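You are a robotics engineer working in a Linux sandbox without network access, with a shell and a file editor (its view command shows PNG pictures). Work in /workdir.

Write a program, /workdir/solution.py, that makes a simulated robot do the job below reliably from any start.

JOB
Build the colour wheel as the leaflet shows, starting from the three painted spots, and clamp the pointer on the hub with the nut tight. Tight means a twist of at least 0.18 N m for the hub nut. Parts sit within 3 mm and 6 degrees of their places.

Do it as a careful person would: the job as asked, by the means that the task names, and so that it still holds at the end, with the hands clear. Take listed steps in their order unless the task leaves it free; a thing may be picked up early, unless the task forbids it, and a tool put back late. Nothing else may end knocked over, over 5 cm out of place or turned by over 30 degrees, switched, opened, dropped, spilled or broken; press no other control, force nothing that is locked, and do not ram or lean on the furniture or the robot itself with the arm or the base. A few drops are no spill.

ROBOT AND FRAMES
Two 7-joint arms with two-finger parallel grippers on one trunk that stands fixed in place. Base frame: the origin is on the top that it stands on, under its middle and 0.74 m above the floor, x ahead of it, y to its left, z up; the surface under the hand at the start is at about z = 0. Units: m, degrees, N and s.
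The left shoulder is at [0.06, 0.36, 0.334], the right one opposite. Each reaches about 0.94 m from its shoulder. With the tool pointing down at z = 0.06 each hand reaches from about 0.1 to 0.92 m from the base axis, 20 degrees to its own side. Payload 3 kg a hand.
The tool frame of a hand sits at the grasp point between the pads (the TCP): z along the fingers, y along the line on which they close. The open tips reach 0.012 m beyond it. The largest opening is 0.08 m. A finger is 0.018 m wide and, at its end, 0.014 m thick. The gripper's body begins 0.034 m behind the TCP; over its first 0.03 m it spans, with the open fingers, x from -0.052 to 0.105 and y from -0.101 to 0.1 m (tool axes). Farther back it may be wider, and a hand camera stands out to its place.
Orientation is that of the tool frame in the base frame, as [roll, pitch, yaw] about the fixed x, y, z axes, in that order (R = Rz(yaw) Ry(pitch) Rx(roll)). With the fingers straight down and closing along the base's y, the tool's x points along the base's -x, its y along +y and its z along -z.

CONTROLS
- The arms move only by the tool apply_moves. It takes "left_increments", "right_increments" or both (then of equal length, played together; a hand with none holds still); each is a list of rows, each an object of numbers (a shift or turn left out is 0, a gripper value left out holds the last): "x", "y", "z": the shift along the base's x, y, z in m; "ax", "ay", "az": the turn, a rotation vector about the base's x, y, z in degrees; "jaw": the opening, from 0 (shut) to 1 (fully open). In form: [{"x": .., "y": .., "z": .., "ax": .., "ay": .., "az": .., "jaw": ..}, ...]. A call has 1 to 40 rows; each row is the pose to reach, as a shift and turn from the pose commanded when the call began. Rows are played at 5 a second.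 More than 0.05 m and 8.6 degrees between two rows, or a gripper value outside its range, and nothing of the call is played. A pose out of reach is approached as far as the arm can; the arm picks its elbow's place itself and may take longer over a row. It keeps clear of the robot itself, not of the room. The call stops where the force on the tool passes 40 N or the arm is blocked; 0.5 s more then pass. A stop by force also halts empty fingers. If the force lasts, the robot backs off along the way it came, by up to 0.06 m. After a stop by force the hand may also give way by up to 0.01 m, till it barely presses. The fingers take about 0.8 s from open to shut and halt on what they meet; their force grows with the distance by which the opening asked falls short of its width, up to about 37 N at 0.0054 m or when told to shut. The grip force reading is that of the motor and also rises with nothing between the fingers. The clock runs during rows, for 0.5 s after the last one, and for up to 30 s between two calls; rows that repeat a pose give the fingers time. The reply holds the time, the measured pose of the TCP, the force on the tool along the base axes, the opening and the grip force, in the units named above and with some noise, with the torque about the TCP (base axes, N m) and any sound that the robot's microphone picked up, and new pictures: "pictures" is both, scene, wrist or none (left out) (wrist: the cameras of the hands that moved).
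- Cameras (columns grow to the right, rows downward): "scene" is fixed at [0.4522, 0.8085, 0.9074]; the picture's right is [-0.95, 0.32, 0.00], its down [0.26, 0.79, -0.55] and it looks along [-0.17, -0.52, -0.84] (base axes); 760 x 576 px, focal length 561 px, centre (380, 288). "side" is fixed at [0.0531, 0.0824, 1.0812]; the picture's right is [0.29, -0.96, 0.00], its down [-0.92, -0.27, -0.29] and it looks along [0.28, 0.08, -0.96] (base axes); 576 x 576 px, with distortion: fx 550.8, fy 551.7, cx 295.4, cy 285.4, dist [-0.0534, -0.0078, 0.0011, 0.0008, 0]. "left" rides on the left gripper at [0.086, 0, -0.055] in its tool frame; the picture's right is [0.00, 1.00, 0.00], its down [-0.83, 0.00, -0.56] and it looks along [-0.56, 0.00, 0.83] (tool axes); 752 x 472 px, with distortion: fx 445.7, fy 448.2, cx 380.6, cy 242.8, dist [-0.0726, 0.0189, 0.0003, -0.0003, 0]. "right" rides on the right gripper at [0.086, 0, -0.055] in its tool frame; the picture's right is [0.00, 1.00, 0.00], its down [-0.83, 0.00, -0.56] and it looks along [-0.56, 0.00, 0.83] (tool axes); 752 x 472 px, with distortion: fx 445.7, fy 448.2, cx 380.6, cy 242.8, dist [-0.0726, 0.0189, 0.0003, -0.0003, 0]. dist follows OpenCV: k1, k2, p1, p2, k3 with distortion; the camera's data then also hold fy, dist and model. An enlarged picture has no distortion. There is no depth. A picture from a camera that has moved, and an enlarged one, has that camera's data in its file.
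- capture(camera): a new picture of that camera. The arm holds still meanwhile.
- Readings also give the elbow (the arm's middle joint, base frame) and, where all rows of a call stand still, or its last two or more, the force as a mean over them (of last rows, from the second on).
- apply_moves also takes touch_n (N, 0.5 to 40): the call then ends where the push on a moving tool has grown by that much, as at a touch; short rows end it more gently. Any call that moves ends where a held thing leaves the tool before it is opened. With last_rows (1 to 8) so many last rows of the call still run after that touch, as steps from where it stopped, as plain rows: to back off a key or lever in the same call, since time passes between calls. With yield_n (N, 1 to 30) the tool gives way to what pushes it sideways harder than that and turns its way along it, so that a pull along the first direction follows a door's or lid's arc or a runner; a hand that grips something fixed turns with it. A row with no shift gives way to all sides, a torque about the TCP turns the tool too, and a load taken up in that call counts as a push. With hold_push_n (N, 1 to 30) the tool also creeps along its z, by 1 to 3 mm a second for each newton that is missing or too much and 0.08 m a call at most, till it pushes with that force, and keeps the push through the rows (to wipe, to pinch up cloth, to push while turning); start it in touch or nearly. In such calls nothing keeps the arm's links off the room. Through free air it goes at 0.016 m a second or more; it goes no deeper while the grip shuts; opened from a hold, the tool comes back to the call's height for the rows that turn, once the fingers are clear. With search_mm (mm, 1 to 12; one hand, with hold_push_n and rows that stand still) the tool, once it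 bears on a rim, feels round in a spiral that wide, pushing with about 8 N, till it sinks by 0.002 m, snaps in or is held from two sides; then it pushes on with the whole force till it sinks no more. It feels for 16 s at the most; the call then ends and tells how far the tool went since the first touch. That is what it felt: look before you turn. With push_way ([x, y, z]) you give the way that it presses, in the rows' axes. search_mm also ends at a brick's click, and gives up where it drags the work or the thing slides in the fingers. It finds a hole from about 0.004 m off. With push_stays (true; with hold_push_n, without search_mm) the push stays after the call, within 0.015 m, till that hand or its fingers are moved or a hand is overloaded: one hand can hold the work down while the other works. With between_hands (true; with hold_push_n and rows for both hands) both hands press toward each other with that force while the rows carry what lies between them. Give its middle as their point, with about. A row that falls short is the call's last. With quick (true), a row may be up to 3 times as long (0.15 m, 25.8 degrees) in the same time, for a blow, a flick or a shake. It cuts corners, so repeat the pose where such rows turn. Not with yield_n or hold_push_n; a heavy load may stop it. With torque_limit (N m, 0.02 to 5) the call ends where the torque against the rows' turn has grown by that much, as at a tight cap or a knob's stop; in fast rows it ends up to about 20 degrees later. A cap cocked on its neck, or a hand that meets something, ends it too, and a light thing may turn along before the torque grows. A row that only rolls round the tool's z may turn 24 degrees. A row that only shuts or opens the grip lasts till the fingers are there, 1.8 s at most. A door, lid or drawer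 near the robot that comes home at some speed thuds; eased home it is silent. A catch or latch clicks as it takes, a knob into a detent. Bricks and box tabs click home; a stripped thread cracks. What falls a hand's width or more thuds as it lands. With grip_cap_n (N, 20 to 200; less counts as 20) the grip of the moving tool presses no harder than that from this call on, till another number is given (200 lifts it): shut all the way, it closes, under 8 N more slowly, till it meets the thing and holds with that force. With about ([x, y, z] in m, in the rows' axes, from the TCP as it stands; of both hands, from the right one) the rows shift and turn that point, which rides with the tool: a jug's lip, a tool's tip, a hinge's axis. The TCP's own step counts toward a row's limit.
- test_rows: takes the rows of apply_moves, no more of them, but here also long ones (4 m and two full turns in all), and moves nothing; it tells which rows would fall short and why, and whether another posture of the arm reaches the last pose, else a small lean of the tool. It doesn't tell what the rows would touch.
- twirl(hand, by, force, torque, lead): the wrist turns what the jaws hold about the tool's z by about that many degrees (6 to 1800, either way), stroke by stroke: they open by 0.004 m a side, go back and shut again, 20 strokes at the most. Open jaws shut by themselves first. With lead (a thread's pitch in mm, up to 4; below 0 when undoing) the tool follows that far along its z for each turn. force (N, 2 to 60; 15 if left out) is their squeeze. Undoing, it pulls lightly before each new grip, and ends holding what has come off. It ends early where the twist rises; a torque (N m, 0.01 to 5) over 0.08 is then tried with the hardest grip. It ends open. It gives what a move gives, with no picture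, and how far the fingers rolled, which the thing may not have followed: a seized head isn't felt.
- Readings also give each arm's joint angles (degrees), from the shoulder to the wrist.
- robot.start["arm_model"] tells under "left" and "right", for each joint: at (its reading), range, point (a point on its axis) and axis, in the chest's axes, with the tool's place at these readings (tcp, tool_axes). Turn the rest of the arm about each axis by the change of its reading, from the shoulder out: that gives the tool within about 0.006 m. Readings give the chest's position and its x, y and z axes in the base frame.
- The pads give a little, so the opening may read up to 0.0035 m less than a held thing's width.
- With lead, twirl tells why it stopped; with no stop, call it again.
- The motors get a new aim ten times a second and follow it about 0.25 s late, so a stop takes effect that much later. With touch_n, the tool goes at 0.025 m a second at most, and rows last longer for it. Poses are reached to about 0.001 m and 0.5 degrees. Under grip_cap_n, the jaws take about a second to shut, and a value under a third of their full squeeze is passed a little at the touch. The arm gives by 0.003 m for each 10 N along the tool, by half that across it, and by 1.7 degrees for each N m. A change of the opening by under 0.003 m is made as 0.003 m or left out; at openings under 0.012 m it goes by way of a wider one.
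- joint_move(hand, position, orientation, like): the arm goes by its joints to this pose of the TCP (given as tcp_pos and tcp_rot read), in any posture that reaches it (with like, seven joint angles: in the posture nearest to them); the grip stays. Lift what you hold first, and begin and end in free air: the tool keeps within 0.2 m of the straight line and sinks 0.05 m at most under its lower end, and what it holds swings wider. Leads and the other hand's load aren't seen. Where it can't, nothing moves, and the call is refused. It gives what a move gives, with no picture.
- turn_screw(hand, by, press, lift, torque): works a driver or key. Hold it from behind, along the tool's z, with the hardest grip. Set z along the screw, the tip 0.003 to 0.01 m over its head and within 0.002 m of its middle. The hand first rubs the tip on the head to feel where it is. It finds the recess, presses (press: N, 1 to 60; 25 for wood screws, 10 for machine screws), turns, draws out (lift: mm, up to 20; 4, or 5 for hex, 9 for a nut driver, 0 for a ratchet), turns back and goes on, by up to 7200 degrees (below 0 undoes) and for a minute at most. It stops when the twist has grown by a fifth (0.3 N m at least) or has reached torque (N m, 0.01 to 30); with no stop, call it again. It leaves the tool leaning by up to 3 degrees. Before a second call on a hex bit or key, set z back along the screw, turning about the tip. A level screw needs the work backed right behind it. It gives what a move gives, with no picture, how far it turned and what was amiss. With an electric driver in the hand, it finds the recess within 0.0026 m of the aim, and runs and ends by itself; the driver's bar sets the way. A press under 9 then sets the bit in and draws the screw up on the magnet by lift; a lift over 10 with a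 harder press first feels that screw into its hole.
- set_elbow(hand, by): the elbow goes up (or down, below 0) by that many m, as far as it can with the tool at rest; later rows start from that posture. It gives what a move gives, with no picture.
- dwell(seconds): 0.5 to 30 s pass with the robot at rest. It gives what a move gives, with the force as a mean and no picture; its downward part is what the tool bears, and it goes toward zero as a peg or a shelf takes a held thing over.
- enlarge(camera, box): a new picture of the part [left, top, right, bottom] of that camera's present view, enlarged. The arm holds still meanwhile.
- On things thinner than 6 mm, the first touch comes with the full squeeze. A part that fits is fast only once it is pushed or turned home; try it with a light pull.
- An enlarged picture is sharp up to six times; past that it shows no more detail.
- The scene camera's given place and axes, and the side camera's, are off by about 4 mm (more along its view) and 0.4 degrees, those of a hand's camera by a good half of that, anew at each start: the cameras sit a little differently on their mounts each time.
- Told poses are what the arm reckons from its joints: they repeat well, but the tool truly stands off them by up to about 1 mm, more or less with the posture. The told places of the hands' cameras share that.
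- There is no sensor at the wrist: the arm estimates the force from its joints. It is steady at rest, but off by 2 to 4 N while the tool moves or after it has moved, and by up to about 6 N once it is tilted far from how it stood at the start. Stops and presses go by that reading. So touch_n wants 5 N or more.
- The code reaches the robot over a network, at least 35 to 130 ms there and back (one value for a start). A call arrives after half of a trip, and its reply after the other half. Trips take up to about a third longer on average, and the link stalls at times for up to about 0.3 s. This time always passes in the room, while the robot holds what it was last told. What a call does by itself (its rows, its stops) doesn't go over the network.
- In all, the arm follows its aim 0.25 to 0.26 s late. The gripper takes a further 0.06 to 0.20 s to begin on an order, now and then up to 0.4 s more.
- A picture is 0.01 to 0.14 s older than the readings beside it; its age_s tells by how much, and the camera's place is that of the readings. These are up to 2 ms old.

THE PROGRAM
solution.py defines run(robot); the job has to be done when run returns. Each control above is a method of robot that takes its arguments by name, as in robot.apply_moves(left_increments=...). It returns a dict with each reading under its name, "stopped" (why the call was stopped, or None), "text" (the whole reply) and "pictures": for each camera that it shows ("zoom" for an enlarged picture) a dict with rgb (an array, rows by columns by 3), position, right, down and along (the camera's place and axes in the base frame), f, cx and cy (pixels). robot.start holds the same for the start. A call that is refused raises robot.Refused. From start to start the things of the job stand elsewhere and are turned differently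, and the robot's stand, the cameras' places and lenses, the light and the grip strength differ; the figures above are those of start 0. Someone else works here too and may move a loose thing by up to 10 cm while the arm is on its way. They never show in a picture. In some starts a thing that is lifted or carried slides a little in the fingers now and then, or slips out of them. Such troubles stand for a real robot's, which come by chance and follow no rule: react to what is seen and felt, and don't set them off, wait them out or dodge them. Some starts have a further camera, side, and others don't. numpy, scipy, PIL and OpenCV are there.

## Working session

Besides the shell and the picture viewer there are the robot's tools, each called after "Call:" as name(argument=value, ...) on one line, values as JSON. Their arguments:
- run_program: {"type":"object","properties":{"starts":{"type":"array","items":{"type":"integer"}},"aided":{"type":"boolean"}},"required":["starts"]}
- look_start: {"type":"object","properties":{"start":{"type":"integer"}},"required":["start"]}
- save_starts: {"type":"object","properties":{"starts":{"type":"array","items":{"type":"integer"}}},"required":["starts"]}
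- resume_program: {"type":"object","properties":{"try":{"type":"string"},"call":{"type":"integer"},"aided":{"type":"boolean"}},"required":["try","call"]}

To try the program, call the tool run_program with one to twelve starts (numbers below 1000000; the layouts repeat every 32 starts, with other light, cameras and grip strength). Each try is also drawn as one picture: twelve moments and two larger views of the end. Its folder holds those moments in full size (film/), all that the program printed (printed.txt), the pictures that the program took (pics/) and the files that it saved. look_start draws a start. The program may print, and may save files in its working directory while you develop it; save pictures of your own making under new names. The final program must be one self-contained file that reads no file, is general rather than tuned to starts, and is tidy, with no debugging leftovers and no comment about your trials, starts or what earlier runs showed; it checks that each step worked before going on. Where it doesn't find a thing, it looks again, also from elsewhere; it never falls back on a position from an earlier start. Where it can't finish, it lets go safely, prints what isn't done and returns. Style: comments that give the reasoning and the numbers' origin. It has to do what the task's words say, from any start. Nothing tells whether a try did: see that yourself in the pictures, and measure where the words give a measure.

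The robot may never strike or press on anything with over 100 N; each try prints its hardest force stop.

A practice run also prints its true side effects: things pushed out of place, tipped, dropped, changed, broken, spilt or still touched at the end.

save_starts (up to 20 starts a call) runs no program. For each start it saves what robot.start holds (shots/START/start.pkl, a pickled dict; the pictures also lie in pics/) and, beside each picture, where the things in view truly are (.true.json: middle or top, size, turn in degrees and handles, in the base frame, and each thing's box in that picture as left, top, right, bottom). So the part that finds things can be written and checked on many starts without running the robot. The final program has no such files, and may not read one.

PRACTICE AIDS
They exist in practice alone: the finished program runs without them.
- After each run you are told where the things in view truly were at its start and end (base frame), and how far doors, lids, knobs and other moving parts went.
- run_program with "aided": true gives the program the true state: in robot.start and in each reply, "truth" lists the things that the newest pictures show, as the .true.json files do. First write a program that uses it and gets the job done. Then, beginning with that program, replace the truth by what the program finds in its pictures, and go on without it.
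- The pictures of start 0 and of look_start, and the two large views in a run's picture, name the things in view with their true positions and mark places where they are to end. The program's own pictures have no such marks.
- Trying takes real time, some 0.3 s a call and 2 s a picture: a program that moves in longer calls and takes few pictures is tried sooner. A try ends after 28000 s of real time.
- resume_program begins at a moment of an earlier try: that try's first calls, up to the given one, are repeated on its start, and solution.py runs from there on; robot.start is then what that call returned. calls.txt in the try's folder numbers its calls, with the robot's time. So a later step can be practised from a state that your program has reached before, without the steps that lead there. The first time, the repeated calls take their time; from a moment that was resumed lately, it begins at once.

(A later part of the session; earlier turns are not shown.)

```bash
cd /workdir && sed -n 1,300p src/80_job.py
```

```text
# ---------------------------------------------------------------------------- the job

JAW_PLAY = 0.007  # the jaws open this much wider than a part to come down over it
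RELEASE = 0.003   # and this much to let go, the smallest step that they make
PITCH = 0.0014    # of the stud's thread
STROKE = 120      # well under half a turn, so that the shortest way back is the way it came
PRESS = 0.004     # the arm gives this much under some 12 N, which keep the wheel from turning along
TWIST = 0.5       # N m: the reading scatters by up to 0.3, so this much proves the 0.18 asked
PATIENCE = 16     # actions in a row that may pass without a part getting to its place


def approach(tool):
    """The poses of a straight descent from carrying height."""
    return [raised(tool, max(CARRY - tool[2, 3], 0.04)), tool]


def descent_cost(arm, room, tool, opening, margin=0.0003):
    """The cost of a descent to a tool pose, or None where hand or arm has no room for it."""
    poses = approach(tool)
    line = [raised(tool, h) for h in np.linspace(0, distance(*poses), 6)]
    if hand_clearance(room, line, hand_points(opening)).min() < margin:
        return None
    return min((cost for cost, _ in arm.postures(room, poses)), default=None)


class Job(Scene):
    def __init__(self, robot):
        super().__init__(robot)
        self.home = None       # the disc's heading at the start
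        self.handled = None    # name of the part that was gone for last
        self.grip = None       # how the busy arm holds it
        self.used = Counter()  # how often a grip was tried, so that others get their turn
        self.tight = False     # whether the nut has been found tight
        self.most = 0          # the most parts that were in place so far
        self.idle = 0          # actions since then
        self.trouble = "no way forward is found"

    # ---- planning

    def picks(self, name, pose, firm=True, without=()):
        """Ways to take a part that lies at a pose, as (cost, arm, grip), the handy grips first."""
        rooms = {arm: self.room(arm, (name, *without)) for arm in self.arms}
        ways = [(grip.cost + 100 * self.used[name, arm, grip] + 15 * (arm is not self.busy), arm, grip)
                for grip in GRIPS[SHAPES[name]] if grip.firm or not firm for arm in self.arms]
        for cost, arm, grip in sorted(ways, key=lambda way: way[0]):
            extra = descent_cost(arm, rooms[arm], pose @ grip.tool, grip.width + JAW_PLAY)
            if extra is not None:
                yield cost + extra, arm, grip

    def seats(self, name, arm, grip, disc, room):
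        """Ways to put a held part in its place, as (cost, its pose in the disc's frame)."""
        goals = [self.places[name] @ spin(yaw) for yaw in range(0, 360, SHAPES[name].period)]
        costs = [descent_cost(arm, room, disc @ goal @ grip.tool, grip.width) for goal in goals]
        return [(cost, goal) for cost, goal in zip(costs, goals) if cost is not None]

    def seatable(self, name, disc):
        """Whether some arm gets at a part's place with some grip."""
        rooms = {arm: self.room(arm, (name,), disc) for arm in self.arms}
        return any(self.seats(name, arm, grip, disc, rooms[arm])
                   for grip in GRIPS[SHAPES[name]] if grip.firm for arm in self.arms)

    def plan(self, name, pose):
        """The best of the first few picks that also get the part into its place, or None."""
        rooms, plans = {arm: self.room(arm, (name,)) for arm in self.arms}, []
        for cost, arm, grip in self.picks(name, pose):
            seats = self.seats(name, arm, grip, self.disc, rooms[arm])
            plans += [(cost + min(seat[0] for seat in seats), arm, grip)] if seats else []
            if len(plans) == 4:
                break
        return min(plans, key=lambda plan: plan[0], default=None)

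    def free_spots(self, name):
        """Poses for putting a part down on the table with room round it, the nearest first."""
        taken = [place(pose, SHAPES[other].edge) for other, pose in self.loose.items()]
        taken += [place(self.disc, ring(DISC_RADIUS, 48)), self.disc[None, :3, 3]]
        spots = lattice(self.disc[0, 3] + np.arange(-0.12, 0.1, 0.02), np.arange(-0.4, 0.61, 0.02),
                        [self.resting(SHAPES[name])])
        gaps = np.linalg.norm(spots[:, None, :2] - np.concatenate(taken)[:, :2], axis=2).min(1)
        outside = np.linalg.norm(spots - self.disc[:3, 3], axis=1) > DISC_RADIUS
        spots = spots[outside & (gaps > np.linalg.norm(SHAPES[name].top, axis=1).max() + 0.02)]
        # Both arms work best about half a metre from their columns.
        awkward = sum(np.abs(np.linalg.norm((spots - arm.chain.shoulder)[:, :2], axis=1) - 0.5) ** 2
                      for arm in self.arms)
        return [frame(spot) @ spin(yaw) for spot in spots[np.argsort(awkward)][::2] for yaw in range(0, 360, 45)]

    def drags(self, name):
        """Shifts that bring a part to where a grip fits, each with the parts in its way."""
        shape, lying = SHAPES[name], self.loose[name]
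        pose = frame((*lying[:2, 3], self.resting(shape))) @ spin(heading(lying))
        room, corners, found = self.room(self.arms[0], self.loose), place(pose, shape.corners), []
        for shift in np.concatenate([ring(length, 16) for length in (0.035, 0.055, 0.075, 0.095)]):
            gaps = clearance(room, place(pose, shape.edge) + np.linspace(0, shift, 6)[:, None])
            if gaps[-1] < 0.004 or gaps.min() < min(gaps[0] - 0.001, 0.004):
                continue
            way = next(self.picks(name, frame(shift) @ pose, False, self.loose), None)
            if way and way[2].cost < 100:
                lane = Solid(np.r_[corners + shift / 5, corners + shift], 0.003)
                found.append((shift, [other for other, at in self.loose.items() if other != name
                                      and lane.gap(place(at, SHAPES[other].edge)).min() < 0]))
        return sorted(found, key=lambda drag: len(drag[1]))

    def presses(self, name, shift):
        """Ways to draw a part along under one tip of the open hand, as (arm, tool poses).

        A tip gets 2 cm nearer to an obstacle than the TCP does. It bears near the part's middle:
        further ahead, the pull would tip the part over its leading edge.
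        """
        tips = []
        # A roll of 5 degrees lifts the other tip 8 mm, clear of the neighbours.
        for lean, side, roll in itertools.product((0, 10, -10, 20, -20), (1, -1), (2, 5)):
            tilted = DOWN @ spin(lean, Y) @ spin(roll * side, X)
            bearing = (-0.009 * np.sign(lean), side * (FULL_JAW / 2 + 0.01), TIP)
            tips.append(tilted @ frame(-np.array(bearing)))
        for ahead, arm in itertools.product((0, 0.004, 0.008), self.arms):
            room, spot = self.room(arm, (name,)), self.loose[name][:3, 3] + ahead * unit(shift)
            tools = np.array([frame(spot) @ spin(yaw) @ tip for yaw in range(0, 360, 6) for tip in tips])
            gaps = np.min([hand_clearance(room, frame(k * shift - 0.003 * Z) @ tools, hand_points(FULL_JAW))
                           for k in (0, 0.5, 1)], 0)
            for i in np.argsort(-gaps)[:min(np.sum(gaps > 0.001), 30)]:
                poses = [raised(tools[i], 0.04), tools[i], frame(shift) @ tools[i]]
                if arm.postures(room, poses):
                    yield arm, poses
                    break

    # ---- handling

    def glance(self, name, arm):
        """Look at a part from close by; tells whether it lies about where it was thought to."""
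        shape, expected = SHAPES[name], self.loose[name]
        view = arm.look()
        self.notice([view], [expected[2, 3] - self.resting(shape)])
        # A part that fell may lie propped up on something.
        propped = raised(frame(self.loose[name][:3, 3]) @ spin(heading(self.loose[name])), 0.005)
        guesses, unhidden = [self.loose[name]] + [propped @ spin(20, axis) for axis in ring(1, 8)], view.unhidden()
        fit = best_fit(self.fit_lying(view, shape, guess, unhidden) for guess in guesses)
        if fit.quality < SURE:
            raise Setback(f"the {name} is not where it was")
        pose = fit.pose
        pose = pose @ spin(shape.period * round(wrap(heading(expected) - heading(pose)) / shape.period))
        if slant(pose) < 3:  # within the error of the fit
            pose = frame(pose[:3, 3]) @ spin(heading(pose))
        self.loose[name] = pose
        self.note("pick", view, name=name, q=fit.quality, pose=pose)
        return distance(pose, expected) < 0.012 and abs(wrap(heading(pose) - heading(expected))) < 15

    def disturbed(self, arm):
        """Whether a look shows that someone has moved a part, maybe to where the hand is going."""
        known = dict(self.loose)
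        self.notice([arm.look()])
        if arm.load is not None:
            self.loose.pop(self.handled, None)
        return any(distance(known[name], self.loose[name]) > 0.01 for name in known)

    def drag(self, name, shift):
        """Draw a part out of a tight corner under a finger tip. False if no hand gets there."""
        self.handled = name
        for arm, poses in self.presses(name, shift):
            if self.go(arm, [(0, poses)]) is not None:
                break
        else:
            return False
        _, start, end = poses
        self.note("drag", None, name=name, arm=arm.side, shift=shift * 1e3, tool=start)
        arm.set_jaw(FULL_JAW)
        if self.disturbed(arm):
            return True
        arm.slide(raised(start, 0.012))
        left = arm.lower(start, 0.008)
        self.note("pressed", None, left=left * 1e3, force=arm.force)
        if not arm.stopped or abs(left) > 0.005:
            raise Setback(f"the finger did not come down on the {name}")
        # Pressing by a set depth, the tip cannot dig in if it slides off.
        arm.play([{"z": -PRESS / 2}])
        arm.play(arm.rows(frame(shift) @ arm.pose, 0.004), touch_n=1.5 * TOUCH)
        self.note("dragged", None, off=(arm.pose - end)[:3, 3] * 1e3, force=arm.force, q=arm.q)
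        self.loose[name] = frame((arm.pose - start)[:3, 3] * (1, 1, 0)) @ self.loose[name]
        arm.rise()
        self.hunt(name, self.loose[name][:3, 3])
        return True

    def pick(self, name, arm, grip):
        """Look at a part from close by and take it, unless the look calls for a new plan."""
        self.handled = name
        self.used[name, arm, grip] += 1
        self.note("plan", None, name=name, arm=arm.side, cost=grip.cost, firm=grip.firm)
        if self.go(arm, [(0, approach(self.loose[name] @ grip.tool))]) is None:
            return
        arm.set_jaw(grip.width + JAW_PLAY)
        unmoved, tool = self.glance(name, arm), self.loose[name] @ grip.tool
        if not unmoved or descent_cost(arm, self.room(arm, (name,)), tool, grip.width + JAW_PLAY) is None:
            self.used[name, arm, grip] -= 1
            return
        arm.slide(raised(tool, 0.015))
        arm.lower(tool)
        self.note("down", None, off=unscrew(inv(tool) @ arm.pose) * [1e3, 1e3, 1e3, 1, 1, 1], q=arm.q)
        if distance(arm.pose, tool) > 0.0025:
            raise Setback(f"the fingers did not get down over the {name}")
        arm.set_jaw(0)
        self.note("shut", None, d=(arm.opening - grip.width) * 1e3, force=arm.force)
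        if not -0.006 < arm.opening - grip.width < 0.003:
            arm.set_jaw(grip.width + JAW_PLAY)
            raise Setback(f"the fingers did not close on the {name}")
        arm.load, self.grip = place(inv(grip.tool), SHAPES[name].corners), grip
        del self.loose[name]
        arm.rise()

    def measure_grip(self, arm, view):
        """Fit the held part in a view, and correct the grip by how it really sits in the fingers."""
        shape, guess = SHAPES[self.handled], inv(self.grip.tool)
        # The pads fix the part across the fingers; along them it may have slid or tipped.
        across = np.abs(guess[1, :3]) > 0.7
        unhidden = view.unhidden()

        def fit_from(slide, free):
            spread = np.r_[np.where(across, 0.0005, 0.0004 * free), np.where(across, 0.6 * free, 0.3)]
            return fit_part(view, shape, view.tool @ slide @ guess, spread, 0.003, unhidden)

        slides = [frame((x, 0, z)) @ spin(tip, Y) for tip in (0, 8, -8)
                  for x in (0, 0.004, -0.004, 0.008, -0.008) for z in (0, 0.003)]
        fit = best_fit(fit_from(*start) for start in [(frame(), 1)] + [(slide, 5) for slide in slides])
        self.note("held", view, name=self.handled, q=fit.quality, pose=fit.pose, d=unscrew(inv(view.tool @ guess) @ fit.pose) * [1e3, 1e3, 1e3, 1, 1, 1])
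        if fit.quality < 0.7:  # less than SURE, since the wheel behind it may have its colour
            self.grip = replace(self.grip, firm=False)
            raise Setback(f"the {self.handled} does not sit well in the fingers")
        self.grip = replace(self.grip, tool=inv(fit.pose) @ view.tool)
        arm.load = place(inv(self.grip.tool), shape.corners)

    def let_go(self, arm, play):
        arm.load = None
        for _ in range(3):  # a stop by force halts the fingers too
            arm.set_jaw(self.grip.width + play)
            if not arm.stopped:
                break
        arm.rise()

    def aim(self, arm, goal, height):
        """Hold the part so high over its place, by what the camera shows of both.

        Returns the tool pose that seats it, or None where it has slid too far in the fingers.
        """
        view = arm.look()
        self.measure_grip(arm, view)
        self.follow_disc(view)
        tool = self.disc @ goal @ self.grip.tool
        if descent_cost(arm, self.room(arm), tool, self.grip.width, -0.001) is None:
            return None
        arm.slide(raised(tool, height))
        self.note("align", None, off=unscrew(inv(raised(tool, height)) @ arm.pose) * [1e3, 1e3, 1e3, 1, 1, 1])
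        return tool

    def insert(self, arm, goal):
        """Lower the held part into its place. Returns False where this grip will not do for it."""
        shape = SHAPES[self.handled]
        # How far above its place the part meets the ribs or the stud's tip.
        entry = -FLOOR if shape in RINGS else STUD[1] - goal[2, 3] + shape.thickness
        # The nut only slides on as far as the thread, about half of the way.
        enough = entry - 0.003 if shape is NUT else 0.002
        for tries in range(3):
            if tries:
                arm.slide(raised(arm.pose, 0.01))
            elif self.aim(arm, goal, entry + 0.01) is None:
                return False
            if (tool := self.aim(arm, goal, entry + 0.003)) is None:
                return False
            left = arm.lower(tool, 0.001)
            self.note("in", None, left=left * 1e3, off=unscrew(inv(tool) @ arm.pose) * [1e3, 1e3, 1e3, 1, 1, 1], force=arm.force, q=arm.q)
            if left < enough:
                return True
        # Feeling for the way in comes last, because it may drag the disc along.
        arm.play([{"z": 0.0}] * 3, hold_push_n=8, search_mm=3, push_way=[0, 0, -1])
        self.note("searched", None, off=unscrew(inv(tool) @ arm.pose) * [1e3, 1e3, 1e3, 1, 1, 1], force=arm.force)
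        if arm.pose[2, 3] - tool[2, 3] > enough:
            raise Setback(f"the {self.handled} did not go in")
        return True

    def seat(self, arm, seats):
        """Bring the held part to its place, put it in, and check it from close by."""
        name = self.handled
        taken = self.go(arm, [(cost, approach(self.disc @ goal @ self.grip.tool)) for cost, goal in seats])
        if taken is None or not self.insert(arm, seats[taken][1]):
            self.grip = replace(self.grip, firm=False)
            return arm.rise()
        self.let_go(arm, RELEASE)
        self.seated[name] = seats[taken][1]
        if name != "nut" and not self.sits(arm, name):
            self.reject([name])

    def stroke(self, arm, tool, steps):
        """Grip the nut, press on it and turn it clockwise, step by step. True if it stands fast.

        Then the fingers slide round it, and its corners force them apart. To lift the jaws off a
        flat takes their squeeze times the flat's 7 mm: 0.19 N m even with a weak 27 N and no friction.
        """
        width, fast = GRIPS[NUT][0].width, False
        arm.play(arm.rows(tool))
        arm.slide(tool)  # once more, for what the arm gave under the last stroke's load
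        arm.play([{"jaw": 0.0}, {"z": -PRESS}])
        if abs(arm.opening - width) > 0.004:
            arm.set_jaw(width + JAW_PLAY)
            raise Setback("the fingers did not close on the nut")
```

```bash
cd /workdir && sed -n 300,580p src/80_job.py
```

```text
            raise Setback("the fingers did not close on the nut")
        narrowest = arm.opening; seen = [arm.opening * 1e3]
        for step in steps:
            arm.play([{"az": -angle, "z": -angle / 360 * PITCH}
                      for angle in np.linspace(0, step, step // 8 + 2)[1:].tolist()], torque_limit=TWIST)
            narrowest = min(narrowest, arm.opening); seen.append(arm.opening * 1e3)
            fast = arm.opening > narrowest + 0.0009 or "torque" in (arm.stopped or "")
            if fast or arm.stopped:
                break
        self.note("stroke", None, jaw=" ".join(f"{s:.1f}" for s in seen), fast=fast, by=wrap(heading(arm.pose) - heading(tool)), off=(arm.pose - tool)[:3, 3] * 1e3, force=arm.force, q=arm.q)
        stopped = arm.stopped
        arm.play([{"z": PRESS - 0.001}, {"z": PRESS - 0.001, "jaw": (width + JAW_PLAY) / FULL_JAW}])
        if stopped and not fast:
            raise Setback(stopped)
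        return fast

    def tighten(self):
        """Run the nut down its thread in long strokes, and go on in small steps till it stands fast."""
        grip, self.handled = GRIPS[NUT][0], "nut"
        tools = [self.disc @ self.places["nut"] @ spin(yaw) @ grip.tool for yaw in range(0, 360, 30)]
        # The wrist needs room for a stroke, and for lining up with the nut's flats.
        rolls = range(-15, STROKE + 16, 30)
        plans = [(0, approach(tool) + [tool @ spin(roll) for roll in rolls]) for tool in tools]
        arms = sorted(self.arms, key=lambda arm: abs(np.linalg.norm(self.disc[:3, 3] - arm.chain.shoulder) - 0.6))
        arm = next((arm for arm in arms if self.go(arm, plans) is not None), None)
        if arm is None:
            raise Stuck("no hand can turn the nut")
        arm.set_jaw(grip.width + JAW_PLAY)
        view = arm.look()
        self.follow_disc(view, 0.002)
        goal = self.disc @ self.places["nut"]
        fit = max((fit_part(view, NUT, raised(goal, height) @ spin(yaw), (0.0005, 0.0005, 0.002, 0.5, 0.5, 5),
                            0.003, view.unhidden()) for height in (0, 0.0035, 0.007) for yaw in (0, 10, 20)),
                  key=lambda fit: fit.quality * fit.support)
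        pose = fit.pose
        self.note("nut", view, pose=pose, q=fit.quality, goal=goal)
        if fit.quality < 0.7:
            del self.seated["nut"]
            raise Setback("the nut is not on the stud")
        tool = goal @ spin(heading(pose) - heading(goal)) @ grip.tool
        tool = tool @ spin(NUT.period * round(wrap(heading(tool) - heading(arm.pose)) / NUT.period))
        left, lead = pose[2, 3] - goal[2, 3], PITCH * STROKE / 360
        while left > lead + 0.0005:  # the picture gives the height to 0.5 mm
            self.stroke(arm, raised(tool, left), [STROKE])
            left -= lead
        # Up to four more turns, in quarters. The nut must stand fast in two of them.
        quarters = (self.stroke(arm, raised(tool, max(left - k * PITCH / 4, 0)), [9] * 10) for k in range(16))
        fast = any(quarters) and any(quarters)
        arm.rise()
        self.tight = fast and self.sits(arm, "nut")
        if not self.tight:
            raise Setback("the nut does not come tight on the pointer")

    def set_down(self, arm):
        """Put the held part on the table, if possible so that it can go from there to its place."""
        name, room = self.handled, self.room(arm)
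        wanted = self.seatable(name, self.disc)
        poses = (pose for pose in self.free_spots(name)
                 if descent_cost(arm, room, pose @ self.grip.tool, self.grip.width + JAW_PLAY) is not None)
        poses = list(itertools.islice(poses, 40))
        handy = (pose for pose in poses
                 if (self.plan(name, pose) if wanted else next(self.picks(name, pose), None)))
        for pose in itertools.chain(itertools.islice(handy, 3), poses[:3]):
            tool = pose @ self.grip.tool
            if self.go(arm, [(0, approach(tool))]) is not None:
                break
        else:
            raise Setback(f"there is no place to put the {name} down")
        if self.disturbed(arm):
            return
        arm.slide(raised(tool, 0.02))
        left = arm.lower(tool, 0.006)  # beside the mat the table is 4 mm lower
        self.note("put", None, name=name, pose=pose, left=left * 1e3)
        self.loose[name] = raised(pose, left + 0.002)
        self.let_go(arm, JAW_PLAY)

    def turn_disc(self, angle):
        """Turn the disc on its mat, by the six-sided rib round the hub."""
        width = 2 * RINGS[TINT][1] + RIB
        ways = []
        for arm, k in itertools.product(self.arms, range(6)):
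            grip = spin(30 + 60 * k) @ frame((FLOOR + TIP) * Z) @ DOWN
            hover = raised(self.disc @ grip, 0.001 - FLOOR)
            if descent_cost(arm, self.room(arm), hover, width + JAW_PLAY) is not None:
                poses = approach(hover) + [hover @ spin(-a) for a in np.linspace(0, angle, 10)]
                ways += [(cost + 15 * (arm is not self.busy), arm, grip, poses)
                         for cost, _ in arm.postures(self.room(arm), poses)[:1]]
        for _, arm, grip, poses in sorted(ways, key=lambda way: way[0]):
            if self.go(arm, [(0, poses)]) is not None:
                break
        else:
            raise Stuck("no hand gets at the disc to turn it")
        self.handled = None
        arm.set_jaw(width + JAW_PLAY)
        self.follow_disc(arm.look())
        arm.slide(raised(self.disc @ grip, 0.012))
        left = arm.lower(self.disc @ grip, 0.002)
        self.note("rib", None, left=left * 1e3, angle=angle)
        if left > 0.002:
            raise Setback("the fingers did not get down beside the rib")
        arm.slide(raised(arm.pose, 0.0012))
        arm.set_jaw(0)
        self.note("rib shut", None, d=(arm.opening - width) * 1e3)
        before = arm.pose
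        if abs(arm.opening - width) < 0.005:
            arm.play(arm.rows(frame(before[:3, 3]) @ spin(angle) @ frame(rot=before[:3, :3])))
        self.disc = self.disc @ spin(wrap(heading(arm.pose) - heading(before)))
        self.note("turned", None, d=(arm.opening - width) * 1e3, by=wrap(heading(arm.pose) - heading(before)))
        arm.set_jaw(width + JAW_PLAY)
        arm.rise()
        self.follow_disc(arm.look(), 0.002)

    def best_turn(self, names, headings):
        """The turn to one of these headings that brings most of these parts' places into reach.

        A place counts fully only if it stays in reach 10 degrees to either side.
        """
        headings = np.r_[headings[0] - 10, headings, headings[-1] + 10]
        angles = wrap(headings + self.home - heading(self.disc))
        reach = np.array([[self.seatable(name, self.disc @ spin(a)) for name in names] for a in angles])
        score = reach[1:-1].sum(1) + (reach[:-2] & reach[1:-1] & reach[2:]).sum(1) - np.abs(headings[1:-1]) / 200
        self.note("turns", None, score=score, angles=angles)
        return angles[1 + score.argmax()]

    # ---- the course of the work

    def advance(self, names):
        """Do the next thing that brings one of these parts nearer to its place."""
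        arm = self.busy
        if arm and arm.load is not None:
            fit = self.handled in names and self.grip.firm
            seats = fit and self.seats(self.handled, arm, self.grip, self.disc, self.room(arm))
            return self.seat(arm, seats) if seats else self.set_down(arm)
        for name in PARTS.keys() - self.loose.keys() - self.seated.keys():
            return self.hunt(name)
        if strays := [name for name, pose in self.loose.items() if self.on_disc(pose) and name not in names]:
            return self.make_way(strays)
        # The tints will cover the rib that the disc is turned by, so it goes back before them.
        late = SHAPES[names[0]] is not HUE
        headings = np.arange(-20, 21, 10) if late else np.arange(-120, 121, 10)
        if late and abs(wrap(heading(self.disc) - self.home)) > 25:
            return self.turn_disc(self.best_turn(names, headings))
        ready = [name for name in names if self.seatable(name, self.disc)]
        if not ready:
            return self.turn_disc(self.best_turn(names, headings))
        for name in ready:
            if plan := self.plan(name, self.loose[name]):
                return self.pick(name, *plan[1:])
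        self.make_way(ready)

    def lift(self, name):
        """Take a part with any grip that fits, to put it down elsewhere. False if none does."""
        way = next(self.picks(name, self.loose[name], False), None)
        if way:
            self.pick(name, *way[1:])
        return way is not None

    def make_way(self, names):
        """None of these parts can go straight to its place: shift one, or a neighbour of it."""
        if any(self.lift(name) for name in names):
            return
        for name, other in itertools.product(names, self.loose):
            if (distance(self.loose[name], self.loose[other]) < 0.12
                    and next(self.picks(name, self.loose[name], False, [other]), None) and self.lift(other)):
                return
        for name in names:
            for shift, others in self.drags(name):
                if self.lift(others[0]) if others else self.drag(name, shift):
                    return
        self.handled = names[0]
        raise Setback(f"no hand gets at the {names[0]}")

    def inspect(self, names):
        """Check seated parts from above; a doubtful one gets a look from two more sides."""
        arm, doubtful = self.busy or self.arms[0], list(names)
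        for yaws in ((90, 60, 120), (0, 180, 330, 210), (270, 240, 300)):
            point = np.mean([(self.disc @ self.seated[name])[:3, 3] for name in doubtful], 0)
            if view := self.look_at(arm, point, 0.3 if len(doubtful) > 1 else 0.2, yaws):
                self.follow_disc(view, 0.002)
                doubtful = [name for name in doubtful if self.proud(view, name) == np.inf]
            if not doubtful:
                return
        self.reject(doubtful)

    def reject(self, names):
        """Count parts as loose again that were found out of their places."""
        clamped = "nut" in self.seated
        # Unless it is clamped, the pointer comes off again, to let the hand get at the tiles.
        for name in names + ["pointer"] * (not clamped):
            if name in self.seated:
                self.loose[name] = self.disc @ self.seated.pop(name)
        if clamped and not self.seated.keys() >= {"pointer", "nut"}:
            raise Stuck("the pointer is clamped out of its place")
        self.handled = names[0]
        raise Setback(f"the {self.handled} is not in its place")

    def take_stock(self):
        """After a setback: get clear, then find the disc and the part in question again."""
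        arm = self.busy or self.arms[0]
        last = self.loose.get(self.handled, arm.pose)[:3, 3]
        if arm.pose[2, 3] < CARRY + 0.03:
            arm.rise()
        self.find_disc(arm)
        if arm.load is None and self.handled and self.handled not in self.seated:
            self.hunt(self.handled, last)

    def attempt(self, action, *arguments):
        """Do an action; after a setback take stock and do it anew, as long as the work gets on."""
        for tries in itertools.count():
            self.idle = self.idle + 1 if len(self.seated) <= self.most else 0
            self.most = max(self.most, len(self.seated))
            try:
                if self.idle > PATIENCE:
                    raise Stuck(self.trouble)
                if tries:
                    self.take_stock()
                return action(*arguments)
            except Setback as setback:
                self.trouble = str(setback)
                self.note("SETBACK", None, why=str(setback))

    def build(self):
        for arm in self.arms:
            # The hands may start close to the leaflet, which leans away: back and up is free.
            x, y, z = arm.pose[:3, 3]
            arm.play(arm.rows(frame((min(x, 0.44), y, max(z, 0.36)), arm.pose[:3, :3])))
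            arm.rest = arm.q
        self.park(self.arms[1])
        self.attempt(self.survey)
        self.home = heading(self.disc)
        self.go_on()

    def go_on(self):
        for count in range(1, len(STEPS) + 1):
            while self.attempt(self.work_on, STEPS[:count]):
                pass

    def work_on(self, steps):
        """One action on the first unfinished step; once none is left, a check of all. False if done."""
        self.note("state", None)
        for step in steps:
            if names := [name for name in step if name not in self.seated]:
                self.advance(names)
                return True
        if "nut" in self.seated and not self.tight:
            self.tighten()
            return True
        self.inspect(self.seated)
        return False

    def wind_up(self):
        """Lay down what is still held, at worst straight below the hand, and get the hand clear."""
        if (arm := self.busy) is None:
            return
        with suppress(Setback):
            if arm.load is not None:
                self.set_down(arm)
        with suppress(Setback):
            if arm.load is not None:
                arm.lower(raised(arm.pose, -arm.pose[2, 3]))
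                self.let_go(arm, JAW_PLAY)
        with suppress(Setback):
            if arm.pose[2, 3] < CARRY + 0.03:
                arm.rise()
            self.park(arm)


def run(robot):
    job = Job(robot)
    try:
        job.build()
        print("The wheel is built and the nut is tight.")
    except (Stuck, Setback, robot.Refused) as trouble:
        undone = [name for name in PARTS if name not in job.seated or name == "nut" and not job.tight]
        print(f"Stopped: {trouble}. Not done:", ", ".join(undone))
    job.wind_up()
```

```bash
cd /workdir && cat src/10_kin.py src/20_room.py src/30_arm.py
```

```text
# ---------------------------------------------------------------------------- kinematics

class Chain:
    """Forward and closed-form inverse kinematics of one arm, from robot.start["arm_model"]."""

    def __init__(self, model, chest, chest_axes):
        axes = np.array(chest_axes, float)
        self.at = np.array(model["at"], float)
        self.low, self.high = np.array(model["range"], float).T
        self.points = chest + np.array(model["point"], float) @ axes
        self.axes = unit(np.array(model["axis"], float) @ axes)
        self.tcp = chest + np.array(model["tcp"], float) @ axes
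        tool = (np.array(model["tool_axes"], float) @ axes).T
        self.tool = Rotation.from_matrix(tool).as_matrix()
        self.shoulder, self.elbow, self.wrist = self.points[[1, 3, 5]]
        self.upper = np.linalg.norm(self.elbow - self.shoulder)
        self.fore = np.linalg.norm(self.wrist - self.elbow)

    def links(self, q):
        """For postures q (n x 7): how each link has moved since the start (n x 7 x 4 x 4)."""
        q = np.atleast_2d(q)
        moved = np.tile(np.eye(4), (len(q), 7, 1, 1))
        for j in range(7):
            own = turn(self.axes[j], q[:, j] - self.at[j])
            moved[:, j, :3, :3], moved[:, j, :3, 3] = own, self.points[j] - own @ self.points[j]
            if j:
                moved[:, j] = moved[:, j - 1] @ moved[:, j]
        return moved

    def forward(self, q):
        return self.links(q)[:, 6] @ frame(self.tcp, self.tool)

    def inverse(self, pose, step=2.0):
        """All postures for a tool pose, sampled over the one free motion of seven joints.

        The pose and a value of joint 7 fix the wrist. Its distance from the shoulder gives
        joint 4, the direction to the shoulder joints 5 and 6, and what is left joints 1 to 3.
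        """
        ax = self.axes
        hand = pose[:3, :3] @ self.tool.T
        q7 = np.arange(self.low[6] + 1, self.high[6], step)
        back7 = turn(ax[6], self.at[6] - q7)
        offset = self.points[6] + back7 @ (self.wrist - self.points[6]) - self.tcp
        wrist = pose[:3, 3] + offset @ hand.T
        span = np.linalg.norm(self.shoulder - wrist, axis=1)
        cosine = (self.upper ** 2 + self.fore ** 2 - span ** 2) / (2 * self.upper * self.fore)
        keep = np.abs(cosine) < 1
        q7, link6, wrist = q7[keep], hand @ back7[keep], wrist[keep]
        bend = angle_about(ax[3], self.shoulder - self.elbow, self.wrist - self.elbow)
        d4 = np.sign(bend) * np.degrees(np.arccos(cosine[keep])) - bend
        seen4 = self.elbow + turn(ax[3], -d4) @ (self.shoulder - self.elbow) - self.wrist
        seen6 = np.einsum("nji,nj->ni", link6, self.shoulder - wrist)
        found = []
        for d5, d6, ok in two_turns(ax[4], ax[5], unit(seen6), unit(seen4)):
            link3 = link6 @ turn(ax[5], -d6) @ turn(ax[4], -d5) @ turn(ax[3], -d4)
            for d1, d2, fine in two_turns(ax[0], ax[1], ax[2], link3 @ ax[2]):
                rest = turn(ax[1], -d2) @ turn(ax[0], -d1) @ link3
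                d3 = angle_about(ax[2], ax[3], rest @ ax[3])
                q = self.at + np.stack([d1, d2, d3, d4, d5, d6, q7 - self.at[6]], 1)
                found.append(q[ok & fine])
        middle = (self.low + self.high) / 2
        q = middle + wrap(np.concatenate(found) - middle)
        return q[self.slack(q) > 0]

    def slack(self, q):
        """Degrees left to the nearest joint limit."""
        return np.minimum(q - self.low, self.high - q).min(-1)


def two_turns(first, second, start, goal):
    """Both pairs of angles with turn(first) @ turn(second) @ start = goal, for square axes."""
    a, b = dot(goal, first), dot(start, second)
    rest = 1 - a * a - b * b
    for sign in (1, -1):
        between = (a[..., None] * first + np.asarray(b)[..., None] * second
                   + sign * np.sqrt(np.maximum(rest, 0))[..., None] * np.cross(first, second))
        yield angle_about(first, between, goal), angle_about(second, start, between), rest > 0


# ---------------------------------------------------------------------------- obstacles

class Solid:
    """A convex obstacle, the hull of some corners, grown by a margin."""

    def __init__(self, corners, margin=0.0):
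        self.planes = np.unique(ConvexHull(corners).equations.round(6), axis=0)
        self.margin = margin
        self.low, self.high = np.min(corners, 0), np.max(corners, 0)

    def gap(self, points):
        return (points @ self.planes[:, :3].T + self.planes[:, 3]).max(-1) - self.margin


class Rod:
    """An obstacle made of all points within a radius of a line piece."""

    def __init__(self, start, end, radius):
        self.start, self.along = np.array(start, float), np.subtract(end, start)
        self.margin = radius
        self.low, self.high = np.minimum(start, end), np.maximum(start, end)

    def gap(self, points):
        share = np.clip((points - self.start) @ self.along / dot(self.along, self.along), 0, 1)
        return np.linalg.norm(points - self.start - share[..., None] * self.along, axis=-1) - self.margin


AMPLE = 0.03  # gaps wider than this are all equally good


def clearance(room, points, radii=0.0):
    """The smallest gap of each row of balls (rows x balls x 3) to any obstacle, at most AMPLE."""
    radii = np.broadcast_to(radii, points.shape[:2])
    low, high = points - (radii + AMPLE)[..., None], points + (radii + AMPLE)[..., None]
    least = np.full(points.shape[:2], AMPLE)
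    for thing in room:
        near = ((high > thing.low - thing.margin) & (low < thing.high + thing.margin)).all(-1)
        if near.any():
            least[near] = np.minimum(least[near], thing.gap(points[near]) - radii[near])
    return least.min(1)


# The robot's own camera mast and its foot bracket stand between the arms and lean backwards.
MAST = [Rod((0.01, 0, 0), (0.01, 0, 0.05), 0.055), Rod((0.02, 0, 0), (-0.2, 0, 1.1), 0.06),
        Rod((0.055, 0, 0.105), (-0.1, 0, 0.105), 0.04)]
# The arms stay near the table. It stands in a corner, with a wall from 0.68 m to the right on.
FENCE = [Solid(lattice((-2, 2), (0.92, 2), (-1, 2))), Solid(lattice((-2, 2), (-2, -0.63), (-1, 2))),
         Solid(lattice((-2, -0.28), (-2, 2), (-1, 2)))]

# Points on the hand in the tool frame: palm, body, the box on its back and the camera.
HAND = np.concatenate([
    lattice((-0.02, 0, 0.02), np.linspace(-0.092, 0.092, 11), [-0.034]),
    lattice((-0.024, 0.024), np.linspace(-0.101, 0.101, 9), (-0.043, -0.075, -0.11)),
    lattice((-0.052,), (-0.015, 0.015), (-0.045, -0.083)),
    lattice((0.045, 0.07, 0.105), (-0.014, 0.014), (-0.048, -0.082))])
TIP = 0.012      # the finger tips lie this far beyond the TCP
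FULL_JAW = 0.08
# One finger, its pad in the plane y = 0: 18 x 14.3 mm at the tip, thicker towards the palm.
FINGER = np.concatenate([
    lattice(np.linspace(-0.009, 0.009, 5), np.linspace(0, 0.0143, 4), [TIP]),
    lattice((-0.009, 0, 0.009), (0, 0.0143), [-0.0055]),
    lattice((-0.0105, 0, 0.0105), (0, 0.0253), (-0.022, -0.034))])


def fingers(opening):
    one = FINGER + opening / 2 * Y
    return one, one * (1, -1, 1)


def hand_points(opening, load=None):
    return np.concatenate([HAND, *fingers(opening)] + ([] if load is None else [load]))


def hand_clearance(room, poses, points):
    poses = np.asarray(poses)
    return clearance(room, points @ poses[:, :3, :3].transpose(0, 2, 1) + poses[:, None, :3, 3])


# ---------------------------------------------------------------------------- moving an arm

DOWN = frame(rot=np.diag([-1.0, 1.0, -1.0]))  # fingers down, camera towards the robot
# The hand camera in the tool frame, with its axes right, down and along the view.
CAMERA = frame((0.086, 0, -0.055), np.array([[0, 1, 0], [-0.828, 0, -0.561], [-0.561, 0, 0.828]]).T)
# Cost of a degree in each joint: the shoulder moves the whole arm, the wrist very little.
JOINT_WEIGHT = np.array([1.0, 1.0, 0.7, 1.0, 0.4, 0.6, 0.3])
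SELF_GAP = 0.107  # the controller keeps the hand this far from the axis of an arm's column
TOUCH = 14        # N, twice the worst error of the force reading during a move
CARRY = 0.085     # height of the TCP on the way: a held tile clears the stud by 1 cm
EMPTY = 0.012     # no grip on a part is as narrow as this


class Arm:
    """One arm: its latest readings, the planning of its moves, and its camera."""

    def __init__(self, robot, side):
        start = robot.start
        self.robot, self.side = robot, side
        self.chain = chain = Chain(start["arm_model"][side], np.array(start["chest position"]),
                                   start["chest axes"])
        self.column = Rod(chain.shoulder * (1, 1, 0), chain.shoulder, SELF_GAP)
        # Balls round elbow, forearm and wrist, as (link, centre at the start, radius).
        balls = [(3, chain.elbow + s * chain.axes[3], 0.065) for s in (-0.04, 0.04)]
        balls += [(3, chain.elbow + s * (chain.wrist - chain.elbow), 0.07) for s in (0.25, 0.5, 0.75)]
        balls += [(4, chain.wrist + s * chain.axes[5], 0.06) for s in (-0.06, 0, 0.06)]
        balls += [(6, chain.tcp - s * chain.tool[:, 2], 0.055) for s in (0.15, 0.21, 0.26)]
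        self.ball_link, centres, self.ball_radius = map(np.array, zip(*balls))
        self.ball_centre = np.c_[centres, np.ones(len(balls))]
        self.mount = np.zeros(6)  # correction of the camera's told pose, in its own frame
        self.white = np.ones(3)   # colour of the grey disc in this camera
        self.load = None          # corners of the thing held, in the tool frame
        self.read(start)
        self.rest = self.q        # where it stands while the other arm works

    def read(self, reply):
        own = {key[len(self.side) + 1:]: value for key, value in reply.items()
               if key.startswith(self.side + "_")}
        rot = Rotation.from_euler("xyz", own["tcp_rot"], degrees=True).as_matrix()
        self.pose = frame(own["tcp_pos"], rot)
        self.q = np.array(own["joint angles"], float)
        self.force = np.array(own["contact_force"], float)
        self.opening = own["opening"]
        self.stopped = reply["stopped"]
        if self.load is not None and self.opening < EMPTY:
            self.load = None
            raise Setback("a part slipped out of the fingers")
        return reply

    def as_obstacles(self):
        """The resting arm, with the 3 cm that the controller keeps between the arms."""
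        chain, moved = self.chain, self.chain.links(self.rest)[0]
        axle = moved[0, :3, :3] @ chain.axes[1] * 0.045
        joints = [chain.shoulder, place(moved[2], chain.elbow), place(moved[4], chain.wrist),
                  place(moved[6], chain.tcp - 0.2 * chain.tool[:, 2]), place(moved[6], chain.tcp)]
        return [self.column, Rod(chain.shoulder - axle, chain.shoulder + axle, 0.122),
                *(Rod(a, b, r) for a, b, r in zip(joints, joints[1:], (0.1, 0.13, 0.12, 0.14)))]

    # ---- planning

    def link_clearance(self, room, q):
        moved = self.chain.links(q)[:, self.ball_link]
        return clearance(room, (moved @ self.ball_centre[..., None])[..., :3, 0], self.ball_radius)

    def clearance(self, room, q):
        hand = hand_clearance(room, self.chain.forward(q), hand_points(self.opening, self.load))
        return np.minimum(hand, self.link_clearance(room, q))

    def postures(self, room, poses):
        """Postures at the first pose from which the arm can go on through the others.

        Returns a few (cost, posture), cheapest first. Straight moves let the elbow sink back
        into the arm's plane, so postures with joint 3 near zero cost least. A tightly folded
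        arm follows its aim less well.
        """
        first = now = None
        for pose in poses:
            q = self.chain.inverse(pose)
            q = q[(self.chain.slack(q) > 2.5) & (np.abs(q[:, 2]) < 75)]
            q = q[self.link_clearance(room, q) > 0] if len(q) else q
            if not len(q):
                return []
            if first is None:
                first, now, slack = q, q, self.chain.slack(q)
                continue
            # A straight move takes the nearest posture; one further off is another branch.
            change = np.abs(now[:, None] - q[None]).max(-1)
            fine = change.min(1) < 35
            first, now = first[fine], q[change.argmin(1)[fine]]
            slack = np.minimum(slack[fine], self.chain.slack(now))
        cost = (np.abs(first[:, 2]) + 0.25 * np.abs(first[:, 4]) + 3 * np.maximum(15 - slack, 0)
                + 1.5 * np.maximum(now[:, 3] - 150, 0)
                + 0.1 * np.linalg.norm((first - self.q) * JOINT_WEIGHT, axis=1))
        best = []
        for i in np.argsort(cost):
            if len(best) < 3 and all(np.abs(first[i] - q).max() > 60 for _, q in best):
                best.append((cost[i], first[i]))
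        return best

    def passable(self, room, a, b):
        """Whether turning the joints evenly from a to b keeps clear, and a load low and level."""
        q = np.linspace(a, b, 3 + int(np.abs((b - a) * JOINT_WEIGHT).max() / 1.5))
        if self.load is not None:
            poses = self.chain.forward(q)
            for track, allowed in ((poses[:, 2, 3], 0.02), (poses[:, 2, 2], 0.1)):
                if np.abs(track - np.linspace(track[0], track[-1], len(q))).max() > allowed:
                    return False
        # Either end may be tight, but the way must lead out of a tight start and keep out.
        gaps = self.clearance(room, q)
        needed = np.minimum(min(0.012, gaps[-1] - 0.002), np.maximum.accumulate(gaps) - 0.002)
        return gaps[-1] > -0.01 and np.all(gaps >= needed)

    def halfway(self, room, a, b):
        """Clear postures near the middle of a and b, with the tool's height and slant between."""
        ends, middle = self.chain.forward([a, b]), self.chain.forward((a + b) / 2)[0]
        axis = unit(ends[:, :3, 2].sum(0))
        level = Rotation.align_vectors([axis], [middle[:3, 2]])[0].as_matrix()
        middle = frame((*middle[:2, 3], ends[:, 2, 3].mean()), level @ middle[:3, :3])
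        shifts = np.concatenate([[0 * Z]] + [np.r_[ring(r, 8), [r * Z]] for r in (0.03, 0.07, 0.12, 0.2)])
        poses = np.array([frame(shift) @ middle for shift in shifts])
        poses = poses[hand_clearance(room, poses, hand_points(self.opening, self.load)) > 0.02]
        found = []
        for pose in poses[:8]:
            q = self.chain.inverse(pose, 4.0)
            q = q[self.chain.slack(q) > 3]
            off = np.linalg.norm((q - (a + b) / 2) * JOINT_WEIGHT, axis=1)
            for i in np.argsort(off)[:8:2]:
                if self.link_clearance(room, q[i])[0] > 0.012:
                    found.append((off[i], q[i]))
                    break
        return [q for _, q in sorted(found, key=lambda item: item[0])[:2]]

    def route(self, room, a, b, depth=4):
        """Postures that lead from a to b, found by bending the way at its middle; or None."""
        if self.passable(room, a, b):
            return [b]
        for via in self.halfway(room, a, b) if depth else []:
            first = self.route(room, a, via, depth - 1)
            second = first and self.route(room, via, b, depth - 1)
            if second:
                return first + second
        return None

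    # ---- moving

    def travel(self, room, plans):
        """Go to the first pose of the best plan; a plan is (cost, poses to be reached in turn).

        Returns the index of the plan taken, or None where none can be reached.
        """
        options = [(cost + extra, i, q) for i, (extra, poses) in enumerate(plans)
                   for cost, q in self.postures(room, poses)]
        for _, i, goal in sorted(options, key=lambda option: option[0])[:8]:
            way = self.route(room, self.q, goal)
            while way:
                skip = next((k for k in range(len(way) - 1, 0, -1)
                             if self.passable(room, self.q, way[k])), 0)
                way = way[skip + 1:] if self.swing(way[skip]) else None
            if way is not None:
                return i
        return None

    def swing(self, goal):
        """Turn the joints evenly to a posture. With a load, a long move may only be taken in parts."""
        for _ in range(5):
            share = next((share for share in (1, 0.7, 0.5, 0.3, 0.15)
                          if self.joint_move(self.q + share * (goal - self.q))), None)
            if share in (1, None):
                break
            self.note("split", None, share=share, q=self.q, goal=goal)
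        if share != 1: self.note("refused", None, a=self.q, b=goal)
        return share == 1

    def joint_move(self, q):
        pose = self.chain.forward(q)[0]
        euler = Rotation.from_matrix(pose[:3, :3]).as_euler("xyz", degrees=True)
        try:
            self.read(self.robot.joint_move(hand=self.side, position=pose[:3, 3].tolist(),
                                            orientation=euler.tolist(), like=q.tolist()))
        except self.robot.Refused as refusal:
            self.note("refusal", None, why=str(refusal), q=q)
            return False
        if self.stopped:
            raise Setback(self.stopped)
        return True

    def rows(self, goal, stride=0.03):
        """Rows for a straight move from the measured pose, which takes up the arm's sag."""
        step = unscrew(frame(goal[:3, 3] - self.pose[:3, 3], goal[:3, :3] @ self.pose[:3, :3].T))
        count = min(int(max(np.linalg.norm(step[:3]) / stride, np.linalg.norm(step[3:]) / 7)) + 1, 40)
        return [dict(zip(("x", "y", "z", "ax", "ay", "az"), (step * k / count).tolist()))
                for k in range(1, count + 1)]

    def play(self, rows, **options):
        try:
            return self.read(self.robot.apply_moves(**{self.side + "_increments": rows}, **options))
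        except self.robot.Refused as refusal:
            raise Setback(str(refusal)) from refusal

    def slide(self, goal):
        """A straight move through free air."""
        self.play(self.rows(goal))
        if self.stopped or distance(self.pose, goal) > 0.004:
            raise Setback(self.stopped or "the arm fell short of its aim")

    def lower(self, goal, beyond=0.0):
        """Go down to a pose or a little beyond, stopping at a touch; gives the height left over."""
        self.play(self.rows(raised(goal, -beyond), 0.003), touch_n=TOUCH)
        return self.pose[2, 3] - goal[2, 3]

    def rise(self):
        """Straight up to carrying height."""
        self.play(self.rows(raised(self.pose, max(CARRY - self.pose[2, 3], 0.04))))

    def set_jaw(self, opening):
        self.play([{"jaw": float(np.clip(opening / FULL_JAW, 0, 1))}])

    def look(self):
        """A picture after a still row, so that it is not older than the end of the last move."""
        return View(self, self.play([{"z": 0.0}], pictures="wrist")["pictures"][self.side])
```

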